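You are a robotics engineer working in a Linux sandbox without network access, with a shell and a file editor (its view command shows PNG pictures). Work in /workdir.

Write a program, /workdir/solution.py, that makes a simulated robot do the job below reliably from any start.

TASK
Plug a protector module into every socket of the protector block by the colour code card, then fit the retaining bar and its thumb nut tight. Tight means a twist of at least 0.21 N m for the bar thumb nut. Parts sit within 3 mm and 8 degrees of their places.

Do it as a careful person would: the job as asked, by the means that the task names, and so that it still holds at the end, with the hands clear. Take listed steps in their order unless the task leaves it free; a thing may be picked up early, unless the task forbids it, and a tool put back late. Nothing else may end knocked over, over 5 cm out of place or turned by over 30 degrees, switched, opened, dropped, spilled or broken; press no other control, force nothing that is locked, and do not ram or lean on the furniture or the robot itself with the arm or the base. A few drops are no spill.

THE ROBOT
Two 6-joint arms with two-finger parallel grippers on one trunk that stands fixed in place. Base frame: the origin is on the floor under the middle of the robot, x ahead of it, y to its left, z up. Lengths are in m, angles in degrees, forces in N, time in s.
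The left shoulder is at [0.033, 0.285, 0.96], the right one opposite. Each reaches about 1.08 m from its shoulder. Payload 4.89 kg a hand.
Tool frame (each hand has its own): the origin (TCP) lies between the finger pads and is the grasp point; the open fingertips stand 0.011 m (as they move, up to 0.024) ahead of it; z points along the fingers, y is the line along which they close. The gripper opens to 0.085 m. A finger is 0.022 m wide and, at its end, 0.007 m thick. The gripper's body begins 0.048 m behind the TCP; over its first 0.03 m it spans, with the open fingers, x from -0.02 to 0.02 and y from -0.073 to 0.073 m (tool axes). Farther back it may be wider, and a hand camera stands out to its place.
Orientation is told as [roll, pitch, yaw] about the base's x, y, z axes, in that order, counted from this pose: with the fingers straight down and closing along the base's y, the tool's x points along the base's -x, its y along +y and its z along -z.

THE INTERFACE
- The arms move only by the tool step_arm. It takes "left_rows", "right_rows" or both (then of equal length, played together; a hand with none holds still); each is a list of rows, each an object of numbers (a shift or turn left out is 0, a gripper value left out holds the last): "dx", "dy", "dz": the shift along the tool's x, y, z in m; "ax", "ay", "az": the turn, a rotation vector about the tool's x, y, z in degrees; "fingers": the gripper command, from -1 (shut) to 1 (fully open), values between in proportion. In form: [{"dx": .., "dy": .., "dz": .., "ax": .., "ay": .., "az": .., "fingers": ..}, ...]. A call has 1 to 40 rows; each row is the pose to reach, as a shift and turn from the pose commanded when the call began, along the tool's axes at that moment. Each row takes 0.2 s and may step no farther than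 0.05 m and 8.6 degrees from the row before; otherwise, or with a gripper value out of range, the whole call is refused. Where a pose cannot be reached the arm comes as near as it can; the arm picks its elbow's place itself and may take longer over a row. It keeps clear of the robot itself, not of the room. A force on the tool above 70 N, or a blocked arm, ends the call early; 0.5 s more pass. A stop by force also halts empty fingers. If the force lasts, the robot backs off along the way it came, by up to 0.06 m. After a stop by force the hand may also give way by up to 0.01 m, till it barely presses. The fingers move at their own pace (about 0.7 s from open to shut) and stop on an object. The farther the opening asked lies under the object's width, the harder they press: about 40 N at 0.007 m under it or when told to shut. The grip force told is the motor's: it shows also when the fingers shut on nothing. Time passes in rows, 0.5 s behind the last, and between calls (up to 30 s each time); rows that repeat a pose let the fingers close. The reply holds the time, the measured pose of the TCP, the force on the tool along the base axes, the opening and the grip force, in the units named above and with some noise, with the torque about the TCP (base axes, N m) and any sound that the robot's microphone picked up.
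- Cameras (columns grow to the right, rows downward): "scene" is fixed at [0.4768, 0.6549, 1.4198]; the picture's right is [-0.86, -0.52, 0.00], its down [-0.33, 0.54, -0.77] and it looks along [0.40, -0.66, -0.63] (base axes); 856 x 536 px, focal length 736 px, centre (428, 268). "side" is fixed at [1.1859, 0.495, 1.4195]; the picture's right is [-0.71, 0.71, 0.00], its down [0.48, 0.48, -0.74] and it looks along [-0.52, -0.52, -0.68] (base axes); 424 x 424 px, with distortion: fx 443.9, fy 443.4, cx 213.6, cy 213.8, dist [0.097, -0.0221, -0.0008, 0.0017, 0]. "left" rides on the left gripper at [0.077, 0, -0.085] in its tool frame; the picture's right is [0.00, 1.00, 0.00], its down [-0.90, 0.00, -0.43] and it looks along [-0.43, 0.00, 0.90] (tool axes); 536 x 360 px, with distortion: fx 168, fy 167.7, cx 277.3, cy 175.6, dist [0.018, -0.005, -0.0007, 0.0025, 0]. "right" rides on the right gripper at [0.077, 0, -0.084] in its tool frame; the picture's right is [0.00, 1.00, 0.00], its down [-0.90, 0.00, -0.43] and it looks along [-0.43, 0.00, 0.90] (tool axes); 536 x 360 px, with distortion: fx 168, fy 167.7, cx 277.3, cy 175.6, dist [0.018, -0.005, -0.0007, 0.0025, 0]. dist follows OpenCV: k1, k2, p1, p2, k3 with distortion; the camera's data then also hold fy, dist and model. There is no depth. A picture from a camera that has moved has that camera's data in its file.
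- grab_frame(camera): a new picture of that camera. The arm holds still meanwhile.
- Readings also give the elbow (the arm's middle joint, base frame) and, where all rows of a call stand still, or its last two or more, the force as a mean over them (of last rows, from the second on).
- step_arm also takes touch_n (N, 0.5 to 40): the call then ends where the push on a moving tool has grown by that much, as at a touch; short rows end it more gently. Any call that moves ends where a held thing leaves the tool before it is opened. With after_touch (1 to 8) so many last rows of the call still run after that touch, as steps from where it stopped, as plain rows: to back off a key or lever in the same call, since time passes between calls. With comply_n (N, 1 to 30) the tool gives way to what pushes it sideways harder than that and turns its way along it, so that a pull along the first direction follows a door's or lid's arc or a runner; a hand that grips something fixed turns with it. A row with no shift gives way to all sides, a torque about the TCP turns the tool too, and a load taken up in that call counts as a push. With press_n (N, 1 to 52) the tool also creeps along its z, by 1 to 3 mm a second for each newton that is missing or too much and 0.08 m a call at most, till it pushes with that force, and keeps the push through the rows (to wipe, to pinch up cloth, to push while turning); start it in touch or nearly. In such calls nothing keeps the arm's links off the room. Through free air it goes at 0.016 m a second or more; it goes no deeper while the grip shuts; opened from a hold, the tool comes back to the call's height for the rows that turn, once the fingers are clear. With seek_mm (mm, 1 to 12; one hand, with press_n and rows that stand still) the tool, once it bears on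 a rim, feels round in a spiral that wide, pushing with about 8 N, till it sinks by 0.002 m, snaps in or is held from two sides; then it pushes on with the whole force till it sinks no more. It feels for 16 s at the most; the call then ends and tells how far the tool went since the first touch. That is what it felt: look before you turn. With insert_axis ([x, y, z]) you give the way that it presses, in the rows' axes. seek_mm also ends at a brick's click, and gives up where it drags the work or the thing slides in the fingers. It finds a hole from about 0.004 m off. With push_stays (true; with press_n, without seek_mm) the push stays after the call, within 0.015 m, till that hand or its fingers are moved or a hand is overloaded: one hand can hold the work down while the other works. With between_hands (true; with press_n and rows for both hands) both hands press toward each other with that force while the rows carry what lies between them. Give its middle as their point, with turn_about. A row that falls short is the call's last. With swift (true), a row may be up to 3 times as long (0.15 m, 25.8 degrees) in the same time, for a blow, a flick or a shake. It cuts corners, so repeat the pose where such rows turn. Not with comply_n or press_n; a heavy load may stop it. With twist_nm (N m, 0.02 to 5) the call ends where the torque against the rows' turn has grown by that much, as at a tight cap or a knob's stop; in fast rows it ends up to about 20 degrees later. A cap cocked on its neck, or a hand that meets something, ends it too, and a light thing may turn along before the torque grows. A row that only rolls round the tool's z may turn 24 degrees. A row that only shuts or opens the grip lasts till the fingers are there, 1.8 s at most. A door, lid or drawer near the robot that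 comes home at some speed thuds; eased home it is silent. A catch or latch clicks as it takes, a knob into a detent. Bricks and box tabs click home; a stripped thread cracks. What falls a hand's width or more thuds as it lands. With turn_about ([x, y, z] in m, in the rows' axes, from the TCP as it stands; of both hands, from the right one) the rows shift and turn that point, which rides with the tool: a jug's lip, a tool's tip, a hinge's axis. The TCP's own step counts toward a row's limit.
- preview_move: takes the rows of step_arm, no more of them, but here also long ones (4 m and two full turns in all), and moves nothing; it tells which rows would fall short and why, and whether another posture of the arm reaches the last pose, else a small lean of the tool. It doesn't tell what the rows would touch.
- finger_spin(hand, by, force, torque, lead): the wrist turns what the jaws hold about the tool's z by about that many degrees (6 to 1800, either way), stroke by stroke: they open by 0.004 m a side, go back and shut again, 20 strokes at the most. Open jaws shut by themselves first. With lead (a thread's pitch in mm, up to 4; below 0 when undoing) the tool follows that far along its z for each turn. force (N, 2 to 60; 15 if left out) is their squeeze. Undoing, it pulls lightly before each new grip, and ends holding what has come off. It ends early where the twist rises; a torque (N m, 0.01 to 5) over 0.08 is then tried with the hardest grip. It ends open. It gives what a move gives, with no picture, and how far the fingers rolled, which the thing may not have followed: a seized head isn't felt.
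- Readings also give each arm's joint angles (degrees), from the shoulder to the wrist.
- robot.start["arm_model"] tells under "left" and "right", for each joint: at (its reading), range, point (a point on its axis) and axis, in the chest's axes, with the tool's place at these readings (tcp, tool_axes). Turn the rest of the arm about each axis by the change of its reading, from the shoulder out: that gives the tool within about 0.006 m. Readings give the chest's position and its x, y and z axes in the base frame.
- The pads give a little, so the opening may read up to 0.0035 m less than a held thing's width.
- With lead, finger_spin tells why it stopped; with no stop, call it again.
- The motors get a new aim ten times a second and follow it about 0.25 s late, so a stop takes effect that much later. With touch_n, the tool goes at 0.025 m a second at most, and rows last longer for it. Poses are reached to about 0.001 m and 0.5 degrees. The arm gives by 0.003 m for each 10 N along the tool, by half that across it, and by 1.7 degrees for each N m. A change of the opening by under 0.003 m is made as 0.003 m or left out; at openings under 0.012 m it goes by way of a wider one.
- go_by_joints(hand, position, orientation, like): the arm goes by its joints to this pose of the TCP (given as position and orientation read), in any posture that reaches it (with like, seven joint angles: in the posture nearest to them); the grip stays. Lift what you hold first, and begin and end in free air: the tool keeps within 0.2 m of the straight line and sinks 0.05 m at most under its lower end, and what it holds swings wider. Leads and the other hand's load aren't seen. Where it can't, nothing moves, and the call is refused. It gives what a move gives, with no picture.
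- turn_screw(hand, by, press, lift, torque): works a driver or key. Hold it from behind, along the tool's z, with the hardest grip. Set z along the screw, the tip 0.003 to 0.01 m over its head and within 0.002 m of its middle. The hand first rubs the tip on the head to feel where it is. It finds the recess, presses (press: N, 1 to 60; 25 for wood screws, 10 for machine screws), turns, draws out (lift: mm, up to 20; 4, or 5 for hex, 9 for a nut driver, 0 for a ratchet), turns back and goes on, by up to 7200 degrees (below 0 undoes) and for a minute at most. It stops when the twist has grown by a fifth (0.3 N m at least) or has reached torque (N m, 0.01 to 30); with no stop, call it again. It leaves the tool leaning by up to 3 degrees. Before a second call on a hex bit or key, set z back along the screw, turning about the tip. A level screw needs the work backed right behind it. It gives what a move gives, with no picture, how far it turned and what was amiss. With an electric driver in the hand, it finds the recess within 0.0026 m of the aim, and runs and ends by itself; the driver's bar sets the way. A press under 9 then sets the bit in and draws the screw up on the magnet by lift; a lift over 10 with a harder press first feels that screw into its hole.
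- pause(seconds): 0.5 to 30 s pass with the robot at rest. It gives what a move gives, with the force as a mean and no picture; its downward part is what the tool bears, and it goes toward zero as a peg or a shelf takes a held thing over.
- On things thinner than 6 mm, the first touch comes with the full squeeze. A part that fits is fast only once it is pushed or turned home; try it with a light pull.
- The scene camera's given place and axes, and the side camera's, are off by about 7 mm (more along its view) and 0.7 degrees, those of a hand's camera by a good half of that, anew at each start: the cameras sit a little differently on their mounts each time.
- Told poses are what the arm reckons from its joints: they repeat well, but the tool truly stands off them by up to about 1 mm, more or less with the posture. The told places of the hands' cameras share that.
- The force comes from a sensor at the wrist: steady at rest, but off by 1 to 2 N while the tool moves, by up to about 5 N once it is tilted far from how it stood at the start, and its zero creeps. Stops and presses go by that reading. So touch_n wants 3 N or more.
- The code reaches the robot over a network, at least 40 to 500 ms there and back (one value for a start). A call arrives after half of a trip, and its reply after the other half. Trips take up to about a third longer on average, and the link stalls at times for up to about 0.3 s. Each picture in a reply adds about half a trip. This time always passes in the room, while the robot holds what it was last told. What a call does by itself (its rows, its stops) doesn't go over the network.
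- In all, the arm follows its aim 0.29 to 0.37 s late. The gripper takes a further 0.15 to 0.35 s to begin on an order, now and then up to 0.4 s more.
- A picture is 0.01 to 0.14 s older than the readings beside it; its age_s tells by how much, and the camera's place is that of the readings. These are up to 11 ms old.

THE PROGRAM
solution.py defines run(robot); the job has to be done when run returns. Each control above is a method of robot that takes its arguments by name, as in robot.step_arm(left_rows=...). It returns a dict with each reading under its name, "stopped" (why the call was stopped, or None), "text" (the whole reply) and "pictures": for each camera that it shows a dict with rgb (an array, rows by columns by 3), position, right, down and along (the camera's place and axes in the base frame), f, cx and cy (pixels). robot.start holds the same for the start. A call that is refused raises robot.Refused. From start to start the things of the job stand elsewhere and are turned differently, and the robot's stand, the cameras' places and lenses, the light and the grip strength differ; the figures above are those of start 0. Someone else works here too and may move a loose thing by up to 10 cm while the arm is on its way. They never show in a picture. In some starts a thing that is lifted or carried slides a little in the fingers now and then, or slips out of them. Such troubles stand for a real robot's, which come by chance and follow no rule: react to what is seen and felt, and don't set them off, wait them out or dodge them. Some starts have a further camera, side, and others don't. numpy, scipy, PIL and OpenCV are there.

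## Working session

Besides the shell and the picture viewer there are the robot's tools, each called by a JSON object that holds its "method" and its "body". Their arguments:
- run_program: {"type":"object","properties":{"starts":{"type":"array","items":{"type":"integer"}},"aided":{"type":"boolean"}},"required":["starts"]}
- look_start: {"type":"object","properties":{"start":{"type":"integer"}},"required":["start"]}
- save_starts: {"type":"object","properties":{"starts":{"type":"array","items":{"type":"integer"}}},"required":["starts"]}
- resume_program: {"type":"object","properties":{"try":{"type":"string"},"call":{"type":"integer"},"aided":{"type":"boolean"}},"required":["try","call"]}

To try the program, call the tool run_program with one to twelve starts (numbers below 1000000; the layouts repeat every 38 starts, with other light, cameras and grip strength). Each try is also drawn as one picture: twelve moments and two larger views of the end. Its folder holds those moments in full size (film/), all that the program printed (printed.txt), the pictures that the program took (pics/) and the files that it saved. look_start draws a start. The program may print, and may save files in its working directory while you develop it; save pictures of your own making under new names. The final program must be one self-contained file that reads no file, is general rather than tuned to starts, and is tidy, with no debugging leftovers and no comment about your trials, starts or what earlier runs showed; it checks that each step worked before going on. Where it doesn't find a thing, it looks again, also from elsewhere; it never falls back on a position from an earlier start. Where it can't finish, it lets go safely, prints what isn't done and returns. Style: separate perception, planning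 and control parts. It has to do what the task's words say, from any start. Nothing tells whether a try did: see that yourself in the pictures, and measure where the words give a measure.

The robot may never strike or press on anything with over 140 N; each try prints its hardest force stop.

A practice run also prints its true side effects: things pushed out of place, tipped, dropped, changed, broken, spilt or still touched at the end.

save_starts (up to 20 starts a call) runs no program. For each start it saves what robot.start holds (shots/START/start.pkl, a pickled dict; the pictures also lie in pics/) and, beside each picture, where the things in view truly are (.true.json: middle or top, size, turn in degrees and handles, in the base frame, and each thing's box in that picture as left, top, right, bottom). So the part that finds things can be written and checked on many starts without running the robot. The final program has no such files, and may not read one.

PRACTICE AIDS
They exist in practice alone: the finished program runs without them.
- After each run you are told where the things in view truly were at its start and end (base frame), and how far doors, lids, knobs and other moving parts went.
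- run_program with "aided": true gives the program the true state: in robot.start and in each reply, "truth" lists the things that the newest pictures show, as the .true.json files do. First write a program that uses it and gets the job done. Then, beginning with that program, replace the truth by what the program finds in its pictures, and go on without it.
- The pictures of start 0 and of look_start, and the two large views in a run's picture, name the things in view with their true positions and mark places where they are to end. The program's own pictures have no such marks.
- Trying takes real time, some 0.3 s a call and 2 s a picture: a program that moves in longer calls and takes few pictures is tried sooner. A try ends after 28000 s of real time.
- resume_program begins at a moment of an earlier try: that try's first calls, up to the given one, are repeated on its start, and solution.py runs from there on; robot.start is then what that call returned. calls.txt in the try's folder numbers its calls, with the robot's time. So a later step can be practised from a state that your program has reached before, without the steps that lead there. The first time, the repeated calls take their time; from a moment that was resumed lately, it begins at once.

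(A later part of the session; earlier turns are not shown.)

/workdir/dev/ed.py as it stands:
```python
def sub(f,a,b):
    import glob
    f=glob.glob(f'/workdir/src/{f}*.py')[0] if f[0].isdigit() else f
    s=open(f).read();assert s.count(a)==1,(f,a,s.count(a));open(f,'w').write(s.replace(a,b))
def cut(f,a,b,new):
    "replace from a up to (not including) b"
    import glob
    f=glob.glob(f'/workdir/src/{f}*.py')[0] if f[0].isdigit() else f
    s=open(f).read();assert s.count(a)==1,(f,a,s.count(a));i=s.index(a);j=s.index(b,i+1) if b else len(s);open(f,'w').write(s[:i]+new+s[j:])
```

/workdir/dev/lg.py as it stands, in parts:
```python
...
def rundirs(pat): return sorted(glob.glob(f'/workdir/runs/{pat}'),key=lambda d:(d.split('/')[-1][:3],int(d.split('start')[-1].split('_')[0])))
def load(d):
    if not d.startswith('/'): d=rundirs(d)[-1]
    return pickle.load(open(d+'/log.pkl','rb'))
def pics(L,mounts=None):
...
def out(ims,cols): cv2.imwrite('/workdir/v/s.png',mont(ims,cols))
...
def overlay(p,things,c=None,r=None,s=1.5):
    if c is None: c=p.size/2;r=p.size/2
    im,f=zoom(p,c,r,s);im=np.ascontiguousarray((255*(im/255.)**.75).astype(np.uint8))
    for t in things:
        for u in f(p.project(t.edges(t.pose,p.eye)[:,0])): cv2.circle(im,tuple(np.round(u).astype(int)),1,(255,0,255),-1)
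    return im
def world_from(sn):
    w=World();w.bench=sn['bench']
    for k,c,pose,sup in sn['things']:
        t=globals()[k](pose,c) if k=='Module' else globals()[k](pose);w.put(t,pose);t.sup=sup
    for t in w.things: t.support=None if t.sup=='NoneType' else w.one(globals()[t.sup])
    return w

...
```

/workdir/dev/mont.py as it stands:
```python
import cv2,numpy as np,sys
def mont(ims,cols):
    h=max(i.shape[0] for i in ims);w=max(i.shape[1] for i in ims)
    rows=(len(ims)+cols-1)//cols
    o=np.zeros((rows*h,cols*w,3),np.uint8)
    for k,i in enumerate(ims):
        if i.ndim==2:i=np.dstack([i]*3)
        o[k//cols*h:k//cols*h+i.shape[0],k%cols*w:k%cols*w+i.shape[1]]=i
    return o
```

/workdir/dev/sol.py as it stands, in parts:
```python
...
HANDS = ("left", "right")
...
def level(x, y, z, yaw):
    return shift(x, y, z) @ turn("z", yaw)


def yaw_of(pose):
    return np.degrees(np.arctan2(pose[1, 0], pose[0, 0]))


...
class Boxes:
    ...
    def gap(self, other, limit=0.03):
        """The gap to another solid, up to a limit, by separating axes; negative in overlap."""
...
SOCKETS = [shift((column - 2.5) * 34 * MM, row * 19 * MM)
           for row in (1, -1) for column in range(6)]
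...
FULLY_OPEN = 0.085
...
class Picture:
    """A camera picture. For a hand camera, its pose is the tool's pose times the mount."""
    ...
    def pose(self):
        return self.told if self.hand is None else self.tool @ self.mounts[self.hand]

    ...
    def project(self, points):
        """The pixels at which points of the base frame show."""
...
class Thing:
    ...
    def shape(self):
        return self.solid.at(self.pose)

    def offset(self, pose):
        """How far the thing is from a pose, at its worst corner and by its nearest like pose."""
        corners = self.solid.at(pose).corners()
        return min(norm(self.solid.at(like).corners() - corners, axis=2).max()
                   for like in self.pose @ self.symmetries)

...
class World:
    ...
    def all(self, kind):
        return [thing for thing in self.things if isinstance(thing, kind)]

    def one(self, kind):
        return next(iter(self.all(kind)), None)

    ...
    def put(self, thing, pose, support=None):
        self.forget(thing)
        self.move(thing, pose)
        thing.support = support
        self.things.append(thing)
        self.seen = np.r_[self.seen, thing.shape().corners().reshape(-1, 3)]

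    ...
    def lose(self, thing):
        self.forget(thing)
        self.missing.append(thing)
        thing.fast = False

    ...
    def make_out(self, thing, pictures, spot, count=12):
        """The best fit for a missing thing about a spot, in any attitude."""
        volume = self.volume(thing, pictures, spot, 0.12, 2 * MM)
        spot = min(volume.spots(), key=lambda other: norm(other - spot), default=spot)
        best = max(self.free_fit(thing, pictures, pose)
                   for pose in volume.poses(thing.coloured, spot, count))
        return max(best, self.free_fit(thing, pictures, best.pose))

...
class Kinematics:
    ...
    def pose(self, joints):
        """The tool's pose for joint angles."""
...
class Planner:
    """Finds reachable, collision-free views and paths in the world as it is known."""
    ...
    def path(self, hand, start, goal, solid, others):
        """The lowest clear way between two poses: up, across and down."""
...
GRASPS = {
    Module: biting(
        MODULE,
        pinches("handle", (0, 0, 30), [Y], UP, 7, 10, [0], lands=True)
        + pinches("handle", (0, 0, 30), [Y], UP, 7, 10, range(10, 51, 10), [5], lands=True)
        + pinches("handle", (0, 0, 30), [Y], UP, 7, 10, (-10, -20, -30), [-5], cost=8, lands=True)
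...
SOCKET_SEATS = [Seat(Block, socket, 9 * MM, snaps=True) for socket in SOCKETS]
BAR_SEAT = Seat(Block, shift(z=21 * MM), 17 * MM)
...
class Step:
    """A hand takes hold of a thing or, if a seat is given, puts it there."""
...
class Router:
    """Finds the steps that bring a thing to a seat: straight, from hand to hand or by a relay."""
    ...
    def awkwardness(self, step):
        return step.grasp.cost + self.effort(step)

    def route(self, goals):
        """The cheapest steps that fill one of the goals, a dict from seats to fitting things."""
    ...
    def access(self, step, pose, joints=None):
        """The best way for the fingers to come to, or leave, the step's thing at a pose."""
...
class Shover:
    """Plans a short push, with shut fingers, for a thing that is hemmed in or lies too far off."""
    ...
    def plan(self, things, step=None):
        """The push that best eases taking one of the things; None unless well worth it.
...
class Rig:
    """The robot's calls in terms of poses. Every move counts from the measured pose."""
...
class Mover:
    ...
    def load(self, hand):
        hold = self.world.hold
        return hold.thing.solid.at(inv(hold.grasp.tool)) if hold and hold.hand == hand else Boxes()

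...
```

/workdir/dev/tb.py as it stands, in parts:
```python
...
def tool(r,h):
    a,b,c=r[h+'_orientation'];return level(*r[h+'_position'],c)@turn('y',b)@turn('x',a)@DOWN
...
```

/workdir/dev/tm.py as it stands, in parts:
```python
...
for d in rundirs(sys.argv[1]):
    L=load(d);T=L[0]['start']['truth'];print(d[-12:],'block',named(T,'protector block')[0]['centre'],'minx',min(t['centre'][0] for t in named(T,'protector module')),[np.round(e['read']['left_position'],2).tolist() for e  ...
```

```bash
cd /workdir/dev; grep -E "Trying|shove|Done|Not done|Error" ../runs/019_*/out.txt | cut -c1-200; cat >> lg.py <<'E'

import json,os
def raw_pics(run,ref):
    "pictures of an unlogged run, with the mounts of a logged run of the same start"
    L=load(ref);st=L[0]['start'];M=dict([e for e in L if e['kind']=='pic'][-1]['mounts'])
    class R: start=st
    told=Rig(R).told_mounts;P=[]
    grabs=[l.split() for l in open(rundirs(run)[-1]+'/calls.txt') if 'grab_frame' in l]
    F=[f for f in sorted(glob.glob(rundirs(run)[-1]+'/pics/*.json')) if not os.path.basename(f).startswith('000') and 'true' not in f]
    for f,g in zip(F,grabs):
        d=json.load(open(f));d['rgb']=cv2.imread(f[:-4]+'png')[...,::-1];h=f[:-5].split('_')[-1]
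        p=Picture(d,h,Picture(d).told@inv(told[h]),FULLY_OPEN,M);p.n=int(g[0]);p.t=float(g[1]);P.append(p)
    return L,M,P
E
cat > f1.py <<'E'
from lg import *
import sol
sol.note=lambda *a:None
L,M,P=raw_pics('018_start1001','019_start1001')
print([(p.n,p.t,p.hand[0]) for p in P[-22:]])
E=[e for e in L if e['kind']=='pic' and 'inspect' in e['where']]
w=world_from(E[0]['world'])
for m in w.all(Module): m.fast=True
bar=w.one(Bar);w.one(Rest).support=None
w.put(bar,level(.914,-.03,w.bench,-87))
pl=Planner(L[0]['start'],w,M);r=Router(pl)
print(r.route({BAR_SEAT:[bar]}))
print(Shover(r).plan([bar]))
for t in w.things:
    if not isinstance(t,Module): print(t.name,t.place,yaw_of(t.pose),t.shape().gap(bar.shape()))
out([overlay(p,[bar],s=1.2) for p in P[-14:-10]],2)
E
python3 f1.py; tail -42 ../runs/018_start1001/calls.txt | tr '\n' ';'
```

```text
../runs/019_start1001/out.txt:Done: every socket has its module, the bar is on and the thumb nut is tight.
../runs/019_start1007/out.txt:Trying again: the left hand has no room for the blue module.
../runs/019_start1007/out.txt:   #285 t711 shove retaining bar right [-66.  -4.]
../runs/019_start1007/out.txt:Trying again: the retaining bar hung askew in the fingers.
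../runs/019_start1007/out.txt:Trying again: the retaining bar hung askew in the fingers.
../runs/019_start1007/out.txt:Done: every socket has its module, the bar is on and the thumb nut is tight.
../runs/019_start1011/out.txt:Done: every socket has its module, the bar is on and the thumb nut is tight.
[(234, 587.6, 'r'), (251, 624.6, 'l'), (259, 652.6, 'r'), (265, 672.6, 'r'), (271, 683.8, 'r'), (288, 721.1, 'l'), (295, 736.9, 'l'), (297, 740.4, 'l'), (300, 749.9, 'r'), (306, 760.3, 'r'), (311, 768.2, 'r'), (313, 770.6, 'r'), (315, 772.9, 'r'), (317, 776.2, 'r'), (319, 787.3, 'r'), (321, 789.8, 'r'), (323, 792.0, 'r'), (325, 795.3, 'r'), (327, 802.4, 'r'), (329, 804.8, 'r'), (331, 807.1, 'r'), (333, 810.4, 'r')]
None
None
protector block [0.833 0.156 0.764] -90.17003568916253 0.0009382663636238464
colour code card [0.951 0.166 0.74 ] -90.77863987474545 -0.005869851966303616
module holder [ 0.833 -0.1    0.76 ] -90.09959387245985 0.004386672871889749
thumb nut [ 0.862 -0.246  0.74 ] 9.394406102476125e-18 0.03
bar's rest [ 0.964 -0.131  0.75 ] 89.03399435169567 0.01576075242358862
retaining bar [ 0.914 -0.03   0.74 ] -87.0 -0.005999999999994
293 733.5 s step_arm;294 736.8 s step_arm;295 736.9 s grab_frame;296 740.3 s step_arm;297 740.4 s grab_frame;298 745.5 s step_arm;299 749.8 s step_arm;300 749.9 s grab_frame;301 751.6 s step_arm;302 755.3 s step_arm;303 756.7 s step_arm;304 758.1 s step_arm;305 760.2 s step_arm;306 760.3 s grab_frame;307 762.7 s step_arm;308 764.1 s step_arm;309 765.8 s step_arm;310 768.0 s step_arm;311 768.2 s grab_frame;312 770.5 s step_arm;313 770.6 s grab_frame;314 772.8 s step_arm;315 772.9 s grab_frame;316 776.0 s step_arm;317 776.2 s grab_frame;318 787.1 s step_arm;319 787.3 s grab_frame;320 789.6 s step_arm;321 789.8 s grab_frame;322 791.9 s step_arm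;323 792.0 s grab_frame;324 795.2 s step_arm;325 795.3 s grab_frame;326 802.2 s step_arm;327 802.4 s grab_frame;328 804.7 s step_arm;329 804.8 s grab_frame;330 807.0 s step_arm;331 807.1 s grab_frame;332 810.3 s step_arm;333 810.4 s grab_frame;334 825.5 s step_arm;
```

View /workdir/v/s.png

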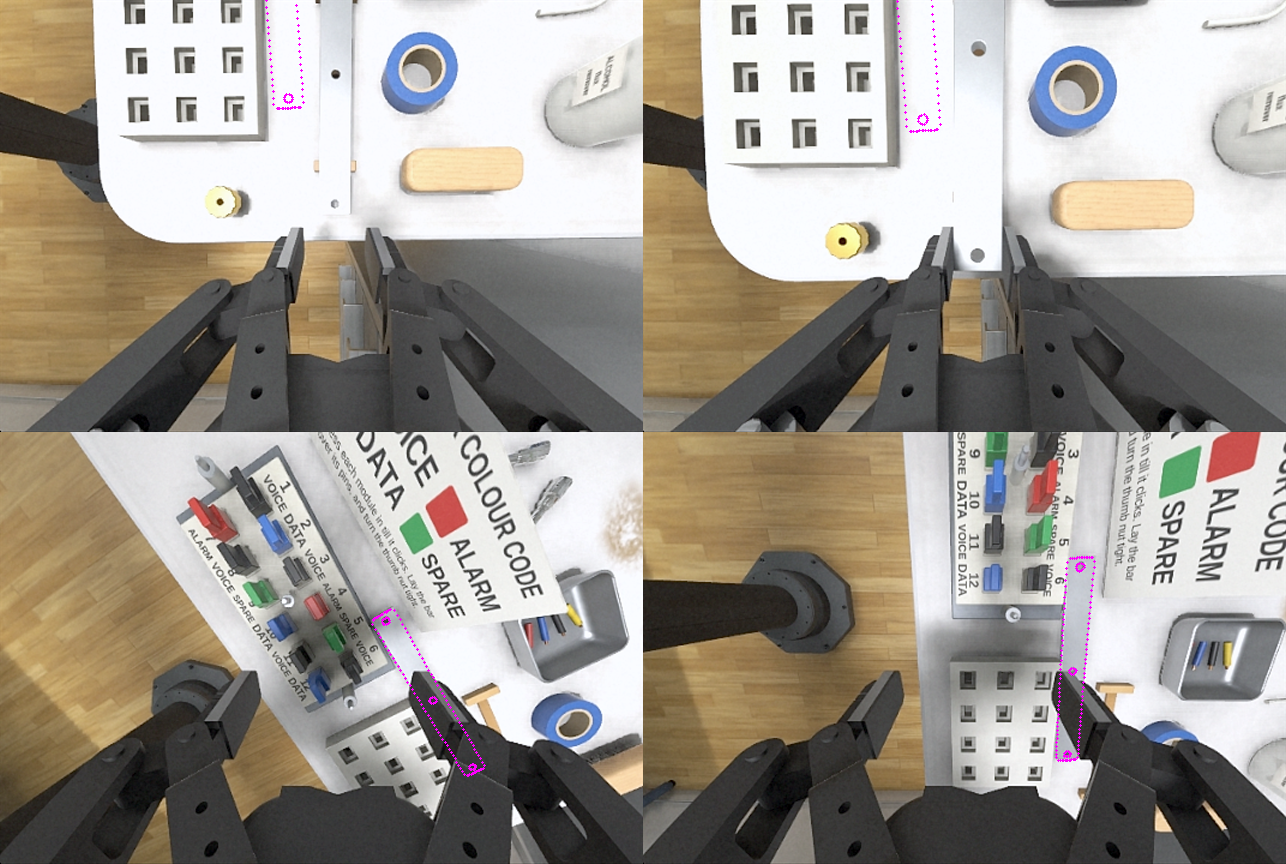

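```bash
cd /workdir/dev; cat > f2.py <<'E'
from lg import *
L,M,P=raw_pics('018_start1007','019_start1007')
print([(p.n,round(p.t),p.hand[0]) for p in P[12:]])
N=[int(a) for a in sys.argv[2:]];c=eval(sys.argv[1])
ims=[]
for p in P:
    if p.n in N:
        im=overlay(p,[],p.project(np.array(c)),(70,52),3);cv2.putText(im,str(p.n),(5,20),0,.7,(0,0,255),2);ims.append(im)
if ims: out(ims,3)
E
python3 f2.py 0; grep -B8 -A8 "askew" ../runs/019_start1007/out.txt | cut -c1-170
```

```text
[(29, 88, 'l'), (36, 101, 'l'), (42, 115, 'l'), (49, 128, 'l'), (55, 142, 'l'), (64, 159, 'l'), (66, 162, 'l'), (68, 165, 'l'), (70, 167, 'l'), (72, 182, 'l'), (74, 186, 'l'), (76, 190, 'l'), (78, 193, 'l'), (80, 198, 'l'), (82, 205, 'l'), (92, 224, 'l'), (99, 240, 'l'), (107, 256, 'l'), (114, 284, 'l'), (124, 304, 'l'), (132, 336, 'r'), (139, 352, 'r'), (145, 367, 'r'), (162, 410, 'l'), (168, 439, 'l'), (178, 458, 'l'), (186, 493, 'r'), (202, 538, 'l'), (208, 565, 'l'), (215, 580, 'l'), (219, 588, 'l'), (223, 596, 'l'), (227, 604, 'l'), (231, 612, 'l'), (233, 615, 'l'), (235, 618, 'l'), (237, 621, 'l'), (239, 631, 'l'), (241, 634, 'l'), (243, 637, 'l'), (245, 640, 'l'), (247, 643, 'l'), (249, 650, 'l'), (251, 653, 'l'), (253, 656, 'l'), (255, 658, 'l'), (257, 667, 'l'), (259, 671, 'l'), (261, 674, 'l'), (263, 676, 'l'), (265, 679, 'l')]
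   #310 t776 confirm module holder 0.83/272 moved [ 0.1  0.2  0.   0.   0.  -0.1] err(0.4 -0.2 0.5 -0.3° tilt 0)
   #313 t784 sunk retaining bar 0.4  (0, 0) err(-0.4 0.6 -0.1 -0.3° tilt 1)
 #315 t788 route retaining bar [0.92 0.01 0.76] R:end+48>block
   #317 t790 confirm module holder 0.77/490 moved [ 0.6 -0.3  0.   0.   0.   0.2] err(-0.0 -0.7 0.5 -0.0° tilt 0)
   #317 t790 confirm retaining bar 0.78/150 moved [-0.5  0.9  0.  -0.  -0.  -0.3] err(-0.3 -0.2 0.5 -0.3° tilt 0)
   #320 t797 closed in retaining bar 0.7
   #321 t799 took retaining bar 0.3 err(-0.3 -0.2 0.5 -0.3° tilt 0)
   #323 t801 held retaining bar 0.48/142 moved [ -0.4   0.4 -12.   -0.   -6.4  -0.2] err(0.4 2.3 12.1 -0.3° tilt 13)
Trying again: the retaining bar hung askew in the fingers.
 #335 t821 route retaining bar [0.92 0.01 0.76] R:end+48>block
   #337 t834 confirm retaining bar 0.80/150 moved [-0.9 -0.1  0.  -0.   0.  -0. ] err(0.1 -0.9 0.5 -0.1° tilt 0)
   #340 t842 closed in retaining bar -0.8
   #341 t843 took retaining bar 0.3 err(0.1 -0.9 0.5 -0.1° tilt 0)
   #343 t845 held retaining bar 0.43/142 moved [ -0.8   0.2 -11.3  -0.   -6.   -0.1] err(0.4 3.1 14.3 -0.4° tilt 13)
Trying again: the retaining bar hung askew in the fingers.
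 #355 t866 route retaining bar [0.92 0.01 0.76] R:end+48>block
   #357 t878 confirm retaining bar 0.79/150 moved [-0.6 -0.3  0.   0.  -0.  -0.1] err(0.1 0.1 0.5 -0.4° tilt 0)
   #360 t886 closed in retaining bar -0.6
   #361 t887 took retaining bar 0.3 err(0.1 0.1 0.5 -0.4° tilt 0)
   #363 t889 held retaining bar 0.69/142 moved [-0.7  0.  -1.1 -0.  -0.4 -0. ] err(-0.1 0.6 -0.2 -0.3° tilt 0)
 #363 t889 route retaining bar [0.92 0.01 0.81]>block
   #365 t892 confirm protector block 0.79/328 moved [ 0.3 -0.9  0.   0.   0.   0.1] err(-0.8 -0.6 0.5 0.1° tilt 0)
   #365 t892 held retaining bar 0.84/142 moved [ 0.1 -0.  -0.2  0.   0.   0. ] err(-0.9 1.3 -0.7 -0.1° tilt 0)
```

```bash
cd /workdir/dev; python3 f2.py "(.883,.29,.77)" 55 66 70 74 78 82 168 208 215 227 >/dev/null
```

```text
(no output)
```

View /workdir/v/s.png

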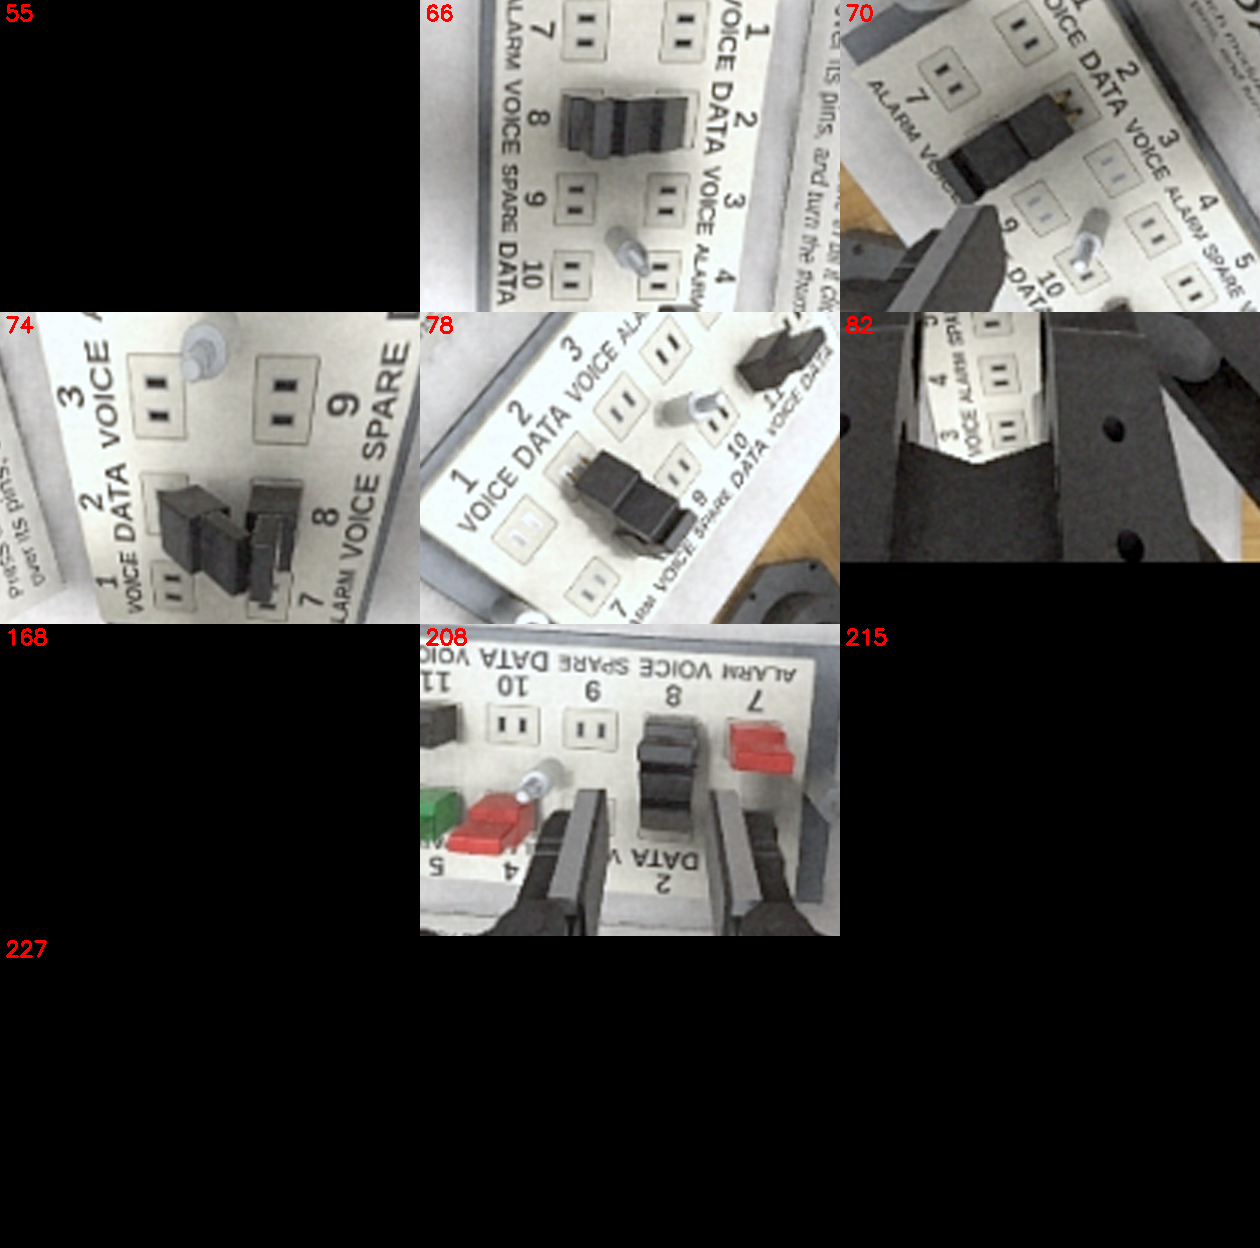

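```bash
cd /workdir/dev; cat > f3.py <<'E'
from lg import *
import sol
sol.note=lambda *a:None
L,M,P=raw_pics('018_start1007','019_start1007')
E=[e for e in L if e['kind']=='pic' and 'pick' in e['where']]
w=world_from(E[0]['world']);B=w.one(Block)
blacks=[m for m in w.all(Module) if m.colour=='black']
for m,k in zip(blacks,(7,10)): w.put(m,B.pose@SOCKETS[k],B);m.fast=True
m=blacks[2];w.lose(m)
C=[p for p in P if 72<=p.n<=80]
f=w.make_out(m,C,np.array([.885,.306,.785]));print(f.score,f.count,inv(B.pose)@f.pose)
w.put(m,f.pose,B)
pl=Planner(L[0]['start'],w,M);r=Router(pl)
R=r.route({SOCKET_SEATS[2]:[m]})
for s in R: print(s.hand,s.grasp.style,s.grasp.cost,s.seat and s.seat.offset[:3,3])
print(inv(B.pose)@r.access(R[0],m.pose).pose@R[0].grasp.tool)
ims=[overlay(p,[m],p.project(m.place),(70,52),3) for p in C[:3]]
for p in P:
    if p.n in (215,219,223,227,233,241):
        im=overlay(p,[],np.array([277,190]),(105,78),2);cv2.putText(im,str(p.n),(5,20),0,.7,(0,0,255),2);ims.append(im)
out(ims,3)
E
python3 f3.py
```

```text
0.6654443704584951 274 [[ 0.991  0.131  0.005 -0.051]
 [-0.096  0.752 -0.652  0.011]
 [-0.089  0.646  0.758  0.007]
 [ 0.     0.     0.     1.   ]]Traceback (most recent call last):
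  File "/workdir/dev/f3.py", line 15, in <module>
    for s in R: print(s.hand,s.grasp.style,s.grasp.cost,s.seat and s.seat.offset[:3,3])
             ^
TypeError: 'NoneType' object is not iterable
```

View /workdir/v/s.png

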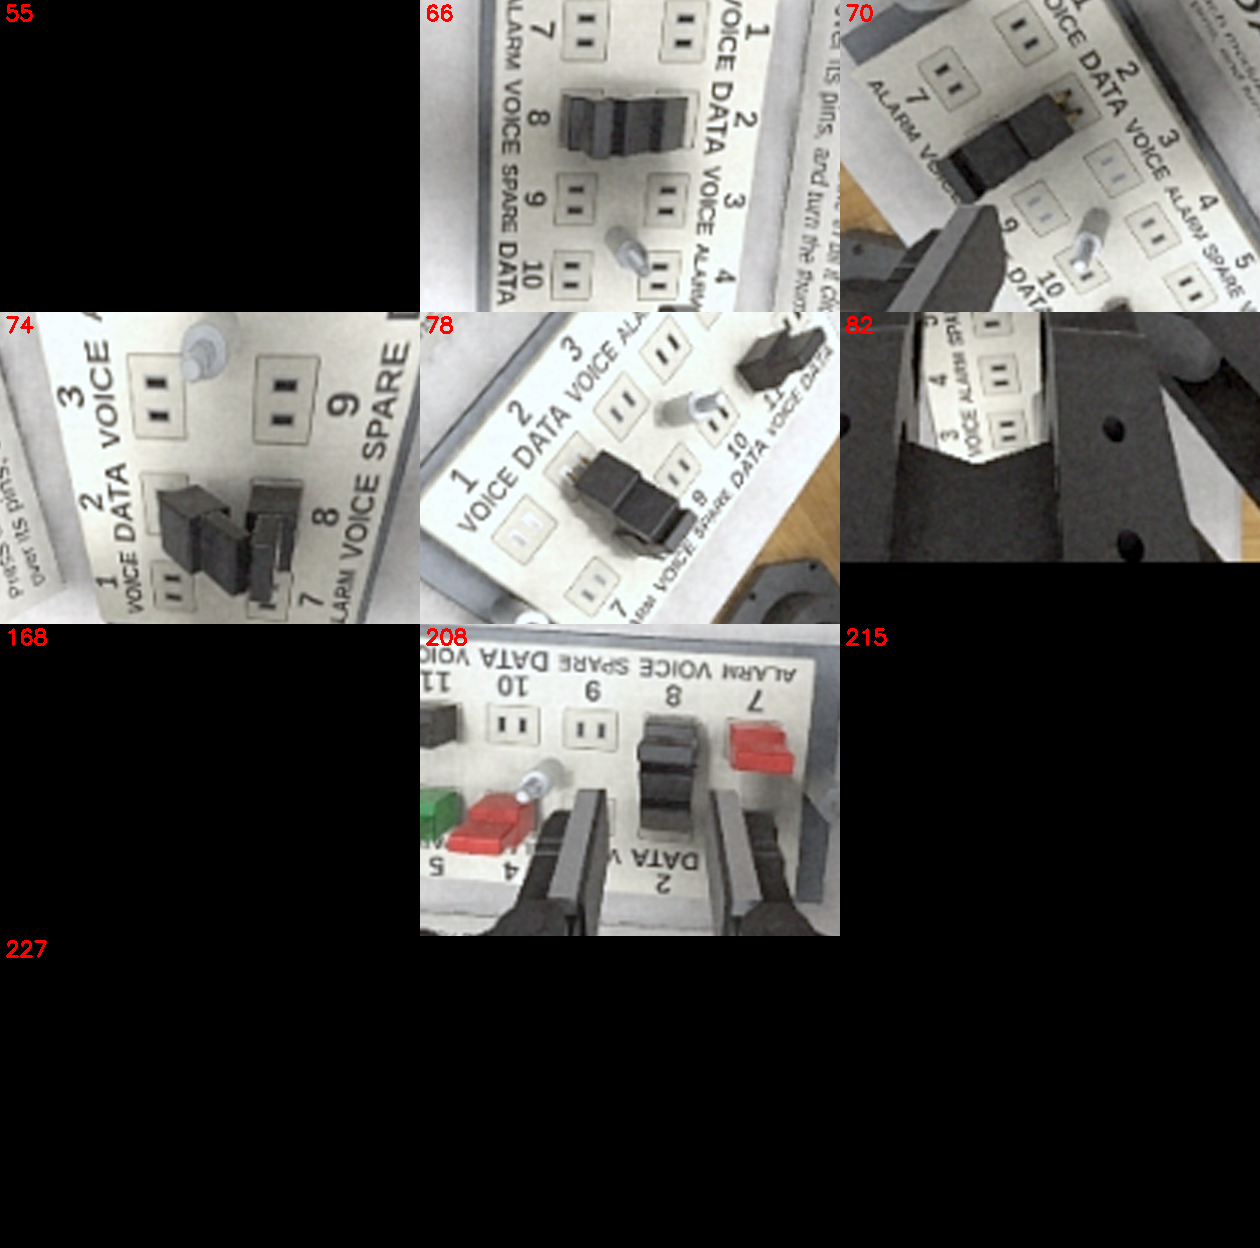

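```bash
cd /workdir/dev; python3 - <<'E'
from ed import *
sub('f3.py','''R=r.route({SOCKET_SEATS[2]:[m]})
for s in R: print(s.hand,s.grasp.style,s.grasp.cost,s.seat and s.seat.offset[:3,3])
print(inv(B.pose)@r.access(R[0],m.pose).pose@R[0].grasp.tool)
''','''A=sorted(((r.awkwardness(Step(m,h,g)),h,g.style,tuple(g.up),tuple((g.tool[:3,3]*1000).round()),tuple(g.tool[:3,2].round(2)),g.exact) for h in HANDS for g in GRASPS[Module]))
for a in A[:8]: print(round(a[0]),a[1],a[2],*map(np.array,a[3:]))
''')
E
python3 f3.py
```

```text
0.6654443704584951 274 [[ 0.991  0.131  0.005 -0.051]
 [-0.096  0.752 -0.652  0.011]
 [-0.089  0.646  0.758  0.007]
 [ 0.     0.     0.     1.   ]]Traceback (most recent call last):
  File "/workdir/dev/f3.py", line 15, in <module>
    for a in A[:8]: print(round(a[0]),a[1],a[2],*map(np.array,a[3:]))
                          ~~~~~^^^^^^
OverflowError: cannot convert float infinity to integer
```

View /workdir/v/s.png

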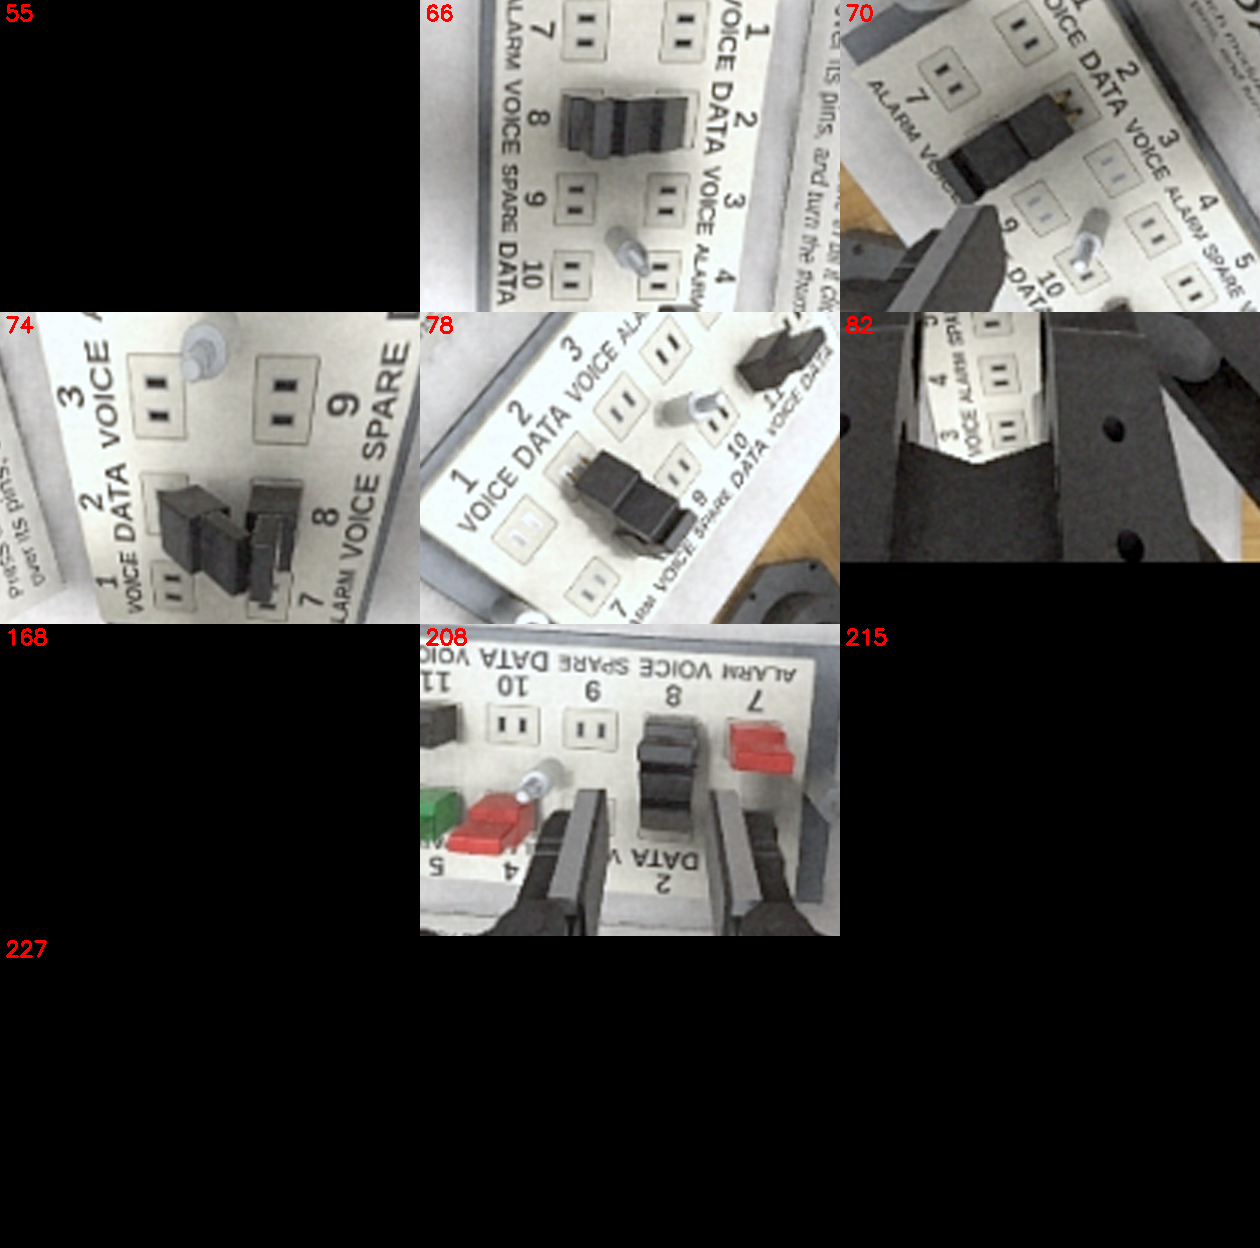

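```bash
cd /workdir/dev; python3 -c "import mujoco" 2>&1 | tail -1; python3 tb.py '019*1007'; python3 sl.py '019*1007' | tail -12 | cut -c1-200; cat inj.py; cat tc.py; grep -h "slipped" ../runs/01[2-9]*/out.txt ../runs/018*/printed.txt | awk '{print $5}' | sort | uniq -c
```

```text
19_start1007 306 r bar [0.982, 0.001, 0.753] tip [107.2  -0.   -6.6] tilt 24 roll 0 F 26.0 [0, 1] dF [ 0.   0.3 -1.5] dM [-0.15  0.03 -0.04]
19_start1007 321 r bar [0.921, 0.006, 0.763] tip [107.5  -1.2  -1.6] tilt 48 roll 0 F 25.9 [13, 0] dF [-0.5 -0.5 -1.7] dM [ 0.08 -0.06 -0.07]
19_start1007 341 r bar [0.92, 0.006, 0.763] tip [109.   -0.1  -3.1] tilt 48 roll -0 F 25.8 [13, 0] dF [-0.8 -1.2 -1.8] dM [ 0.1  -0.07 -0.07]
19_start1007 361 r bar [0.92, 0.006, 0.763] tip [107.1  -0.5  -2.9] tilt 48 roll 0 F 25.5 [0, 0] dF [ 0.2 -0.5 -1.2] dM [-0.08  0.04  0.02]
19_start1007
   slide #34 t102 left protector module w7 [-1.4 -0.5 29.6] [0.6 0.7 2.7] tilt 0 0 er>advance>perform>pick>withdraw>glide>follow>play
   slide #228 t565 right protector module w20 [-14.3   0.4  17.5] [ 1.8 -0.1 -0.2] tilt 90 44 advance>perform>hand_over>travel>glide>follow>play
   MOVED #289 t731 bar rest [1.005, -0.001, 0.745] -86.0 [0.981, 0.001, 0.745] -105.0 do>persist>deliver>advance>shove>feel>feel>play

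# ---- injected slips (development only) ----
_follow0=Rig.follow;_RNG=np.random.default_rng();_LEFT=dict(Module=3,Nut=1,Bar=1);_PROB=dict(Module=.12,Nut=.5,Bar=.3)
def _follow(self,hand,path,speed=0.2,opening=None,**kw):
    h=_STATE['job'].world.hold
    if h and h.hand==hand and _LEFT[k:=type(h.thing).__name__] and distance(self.pose(hand),path[-1])>.03 and _RNG.random()<_PROB[k]:
        _LEFT[k]-=1;full=[self.pose(hand),*path];u=_RNG.uniform(.3 if len(path)==1 else 0,1)*(len(full)-1);i=int(u)
        _follow0(self,hand,full[1:i+1]+[between(full[i],full[i+1],u-i)],speed)
        print('INJECT',h.thing.name,h.grasp.style,(self.pose(hand)@inv(h.grasp.tool))[:3,3].round(3))
        self.grip(hand,h.grasp.width+8*MM);self.reading['stopped']='the held thing left the tool';return self.reading['stopped']
    return _follow0(self,hand,path,speed,opening,**kw)
Rig.follow=_follow
from lg import *
L=load(sys.argv[1]);a,b=map(int,sys.argv[2:4])
for e in L:
    if a<=e['n']<=b and e['kind']=='call':
        r=e['read'];h='left' if 'left_rows' in e['kw'] or e['kw'].get('hand')=='left' else 'right';rows=e['kw'].get(h+'_rows')
        print(e['n'],'t%.1f'%r['time'],e['where'][-38:],h[0],rows and (rows[0],round((rows[1].get('fingers',np.nan)+1)*42.5,1)),np.array(r[h+'_position'])*1e3,r[h+'_force'],'w',r[h+'_grip_width'],r[h+'_finger_force'],(r['stopped'] or '')[:50],r.get('heard',''))
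      9 bar
     37 module
      4 nut
      1 out
```

```bash
cd /workdir/dev; cat > slips.py <<'E'
from lg import *
for d in rundirs(sys.argv[1]):
    if not os.path.exists(d+'/log.pkl'): continue
    try: L=load(d)
    except Exception: continue
    C=[e for e in L if e['kind']=='call']
    for i,e in enumerate(C):
        if 'left the tool' in (e['read']['stopped'] or ''):
            j=max(k for k in range(i) if 'take>grip' in C[k]['where'] or k==0);h='left' if 'left_rows' in e['kw'] else 'right'
            print(d[-12:],e['n'],'calls since grip',i-j,'dt %.1f'%(e['read']['time']-C[j]['read']['time']),'w %.0f'%(1e3*C[j]['read'][h+'_grip_width']),e['where'].split('perform>')[-1][:-18],'moved',(np.subtract(e['read'][h+'_position'],C[j]['read'][h+'_position'])*1e3).round())
E
python3 slips.py '0*'
```

```text
Traceback (most recent call last):
  File "/workdir/dev/slips.py", line 6, in <module>
    C=[e for e in L if e['kind']=='call']
                       ~^^^^^^^^
KeyError: 'kind'
```

```bash
cd /workdir/dev; sed -i "s/e\['kind'\]=='call'/e.get('kind')=='call' and 'where' in e/" slips.py; python3 slips.py '0*' 2>&1 | cut -c1-170
```

```text
/010_start19 87 calls since grip 2 dt 4.3 w 7 place>arrive>travel moved [ 22. 269.  67.]
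/010_start20 73 calls since grip 1 dt 1.7 w 7 pick>withdraw moved [ 0.  0. 44.]
s/011_start6 295 calls since grip 1 dt 1.3 w 29 pick>withdraw moved [-1. -0. 32.]
/011_start19 221 calls since grip 4 dt 9.7 w 20 pla moved [-118.   -6.   24.]
/011_start19 263 calls since grip 1 dt 0.5 w 27 pick>withdraw moved [0. 0. 2.]
/011_start21 292 calls since grip 1 dt 0.5 w 27 pick>withdraw moved [ 0. -0.  1.]
/011_start21 308 calls since grip 1 dt 1.2 w 28 pick>withdraw moved [ 0.  0. 34.]
/011_start21 324 calls since grip 1 dt 1.1 w 28 pick>withdraw moved [-0.  0. 25.]
/011_start21 345 calls since grip 1 dt 1.2 w 28 pick>withdraw moved [ 0.  0. 32.]
/011_start36 126 calls since grip 4 dt 8.5 w 7  moved [-19. 360.  40.]
/011_start36 161 calls since grip 3 dt 6.6 w 7 place>arrive>travel moved [ 20. 209.  68.]
s/012_start0 276 calls since grip 2 dt 3.6 w 27 drop>arrive>travel moved [ 10.  42. 116.]
/012_start19 261 calls since grip 3 dt 6.0 w 29 do>deliver>search>view>travel moved [-175.   27.  129.]
/012_start23 95 calls since grip 2 dt 4.5 w 7 place>arrive>travel moved [-28. 232.  66.]
/012_start26 48 calls since grip 1 dt 1.7 w 7 pick>withdraw moved [-1.  0. 44.]
/012_start26 323 calls since grip 3 dt 6.5 w 29 do>deliver>search>view>travel moved [-141.  135.  184.]
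/013_start49 287 calls since grip 1 dt 1.8 w 7 pick>withdraw moved [ 0.  0. 44.]
/013_start60 113 calls since grip 13 dt 35.2 w 7 p moved [ 42. -46.  -1.]
/013_start65 217 calls since grip 1 dt 2.1 w 20 pick>withdraw moved [-1.  0. 44.]
/015_start10 193 calls since grip 2 dt 3.6 w 7 place>arrive>travel moved [-0.  2. 48.]
/015_start13 445 calls since grip 18 dt 64.1 w 85 p moved [ 330.  235. -215.]
/015_start18 161 calls since grip 2 dt 4.6 w 7 place>arrive>travel moved [ 35. 225.  68.]
/015_start18 357 calls since grip 1 dt 1.6 w 27 pick>withdraw moved [-1. -0. 45.]
/015_start32 516 calls since grip 1 dt 2.3 w 28 pick>withdraw moved [-0. -0. 46.]
/016_start11 336 calls since grip 1 dt 1.8 w 28 pick>withdraw moved [ 0.  0. 44.]
/016_start22 86 calls since grip 2 dt 5.3 w 7 place>arrive>travel moved [-23. 285.  67.]
/016_start35 380 calls since grip 15 dt 48.5 w 29 do>persist>deliver>search>seek>view>travel moved [-267.  184.  107.]
/016_start82 257 calls since grip 2 dt 5.4 w 20 hand_over>travel moved [ 8. 48. 71.]
/017_start81 64 calls since grip 4 dt 7.2 w 7 place>insert>lo moved [ 62. 149.  51.]
/017_start97 134 calls since grip 2 dt 4.6 w 7 place>arrive>travel moved [ 40. 348.  66.]
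017_start102 365 calls since grip 1 dt 2.0 w 28 pick>withdraw moved [-0. -0. 45.]
017_start111 36 calls since grip 2 dt 4.4 w 7 place>arrive>travel moved [-19. 265.  67.]
```

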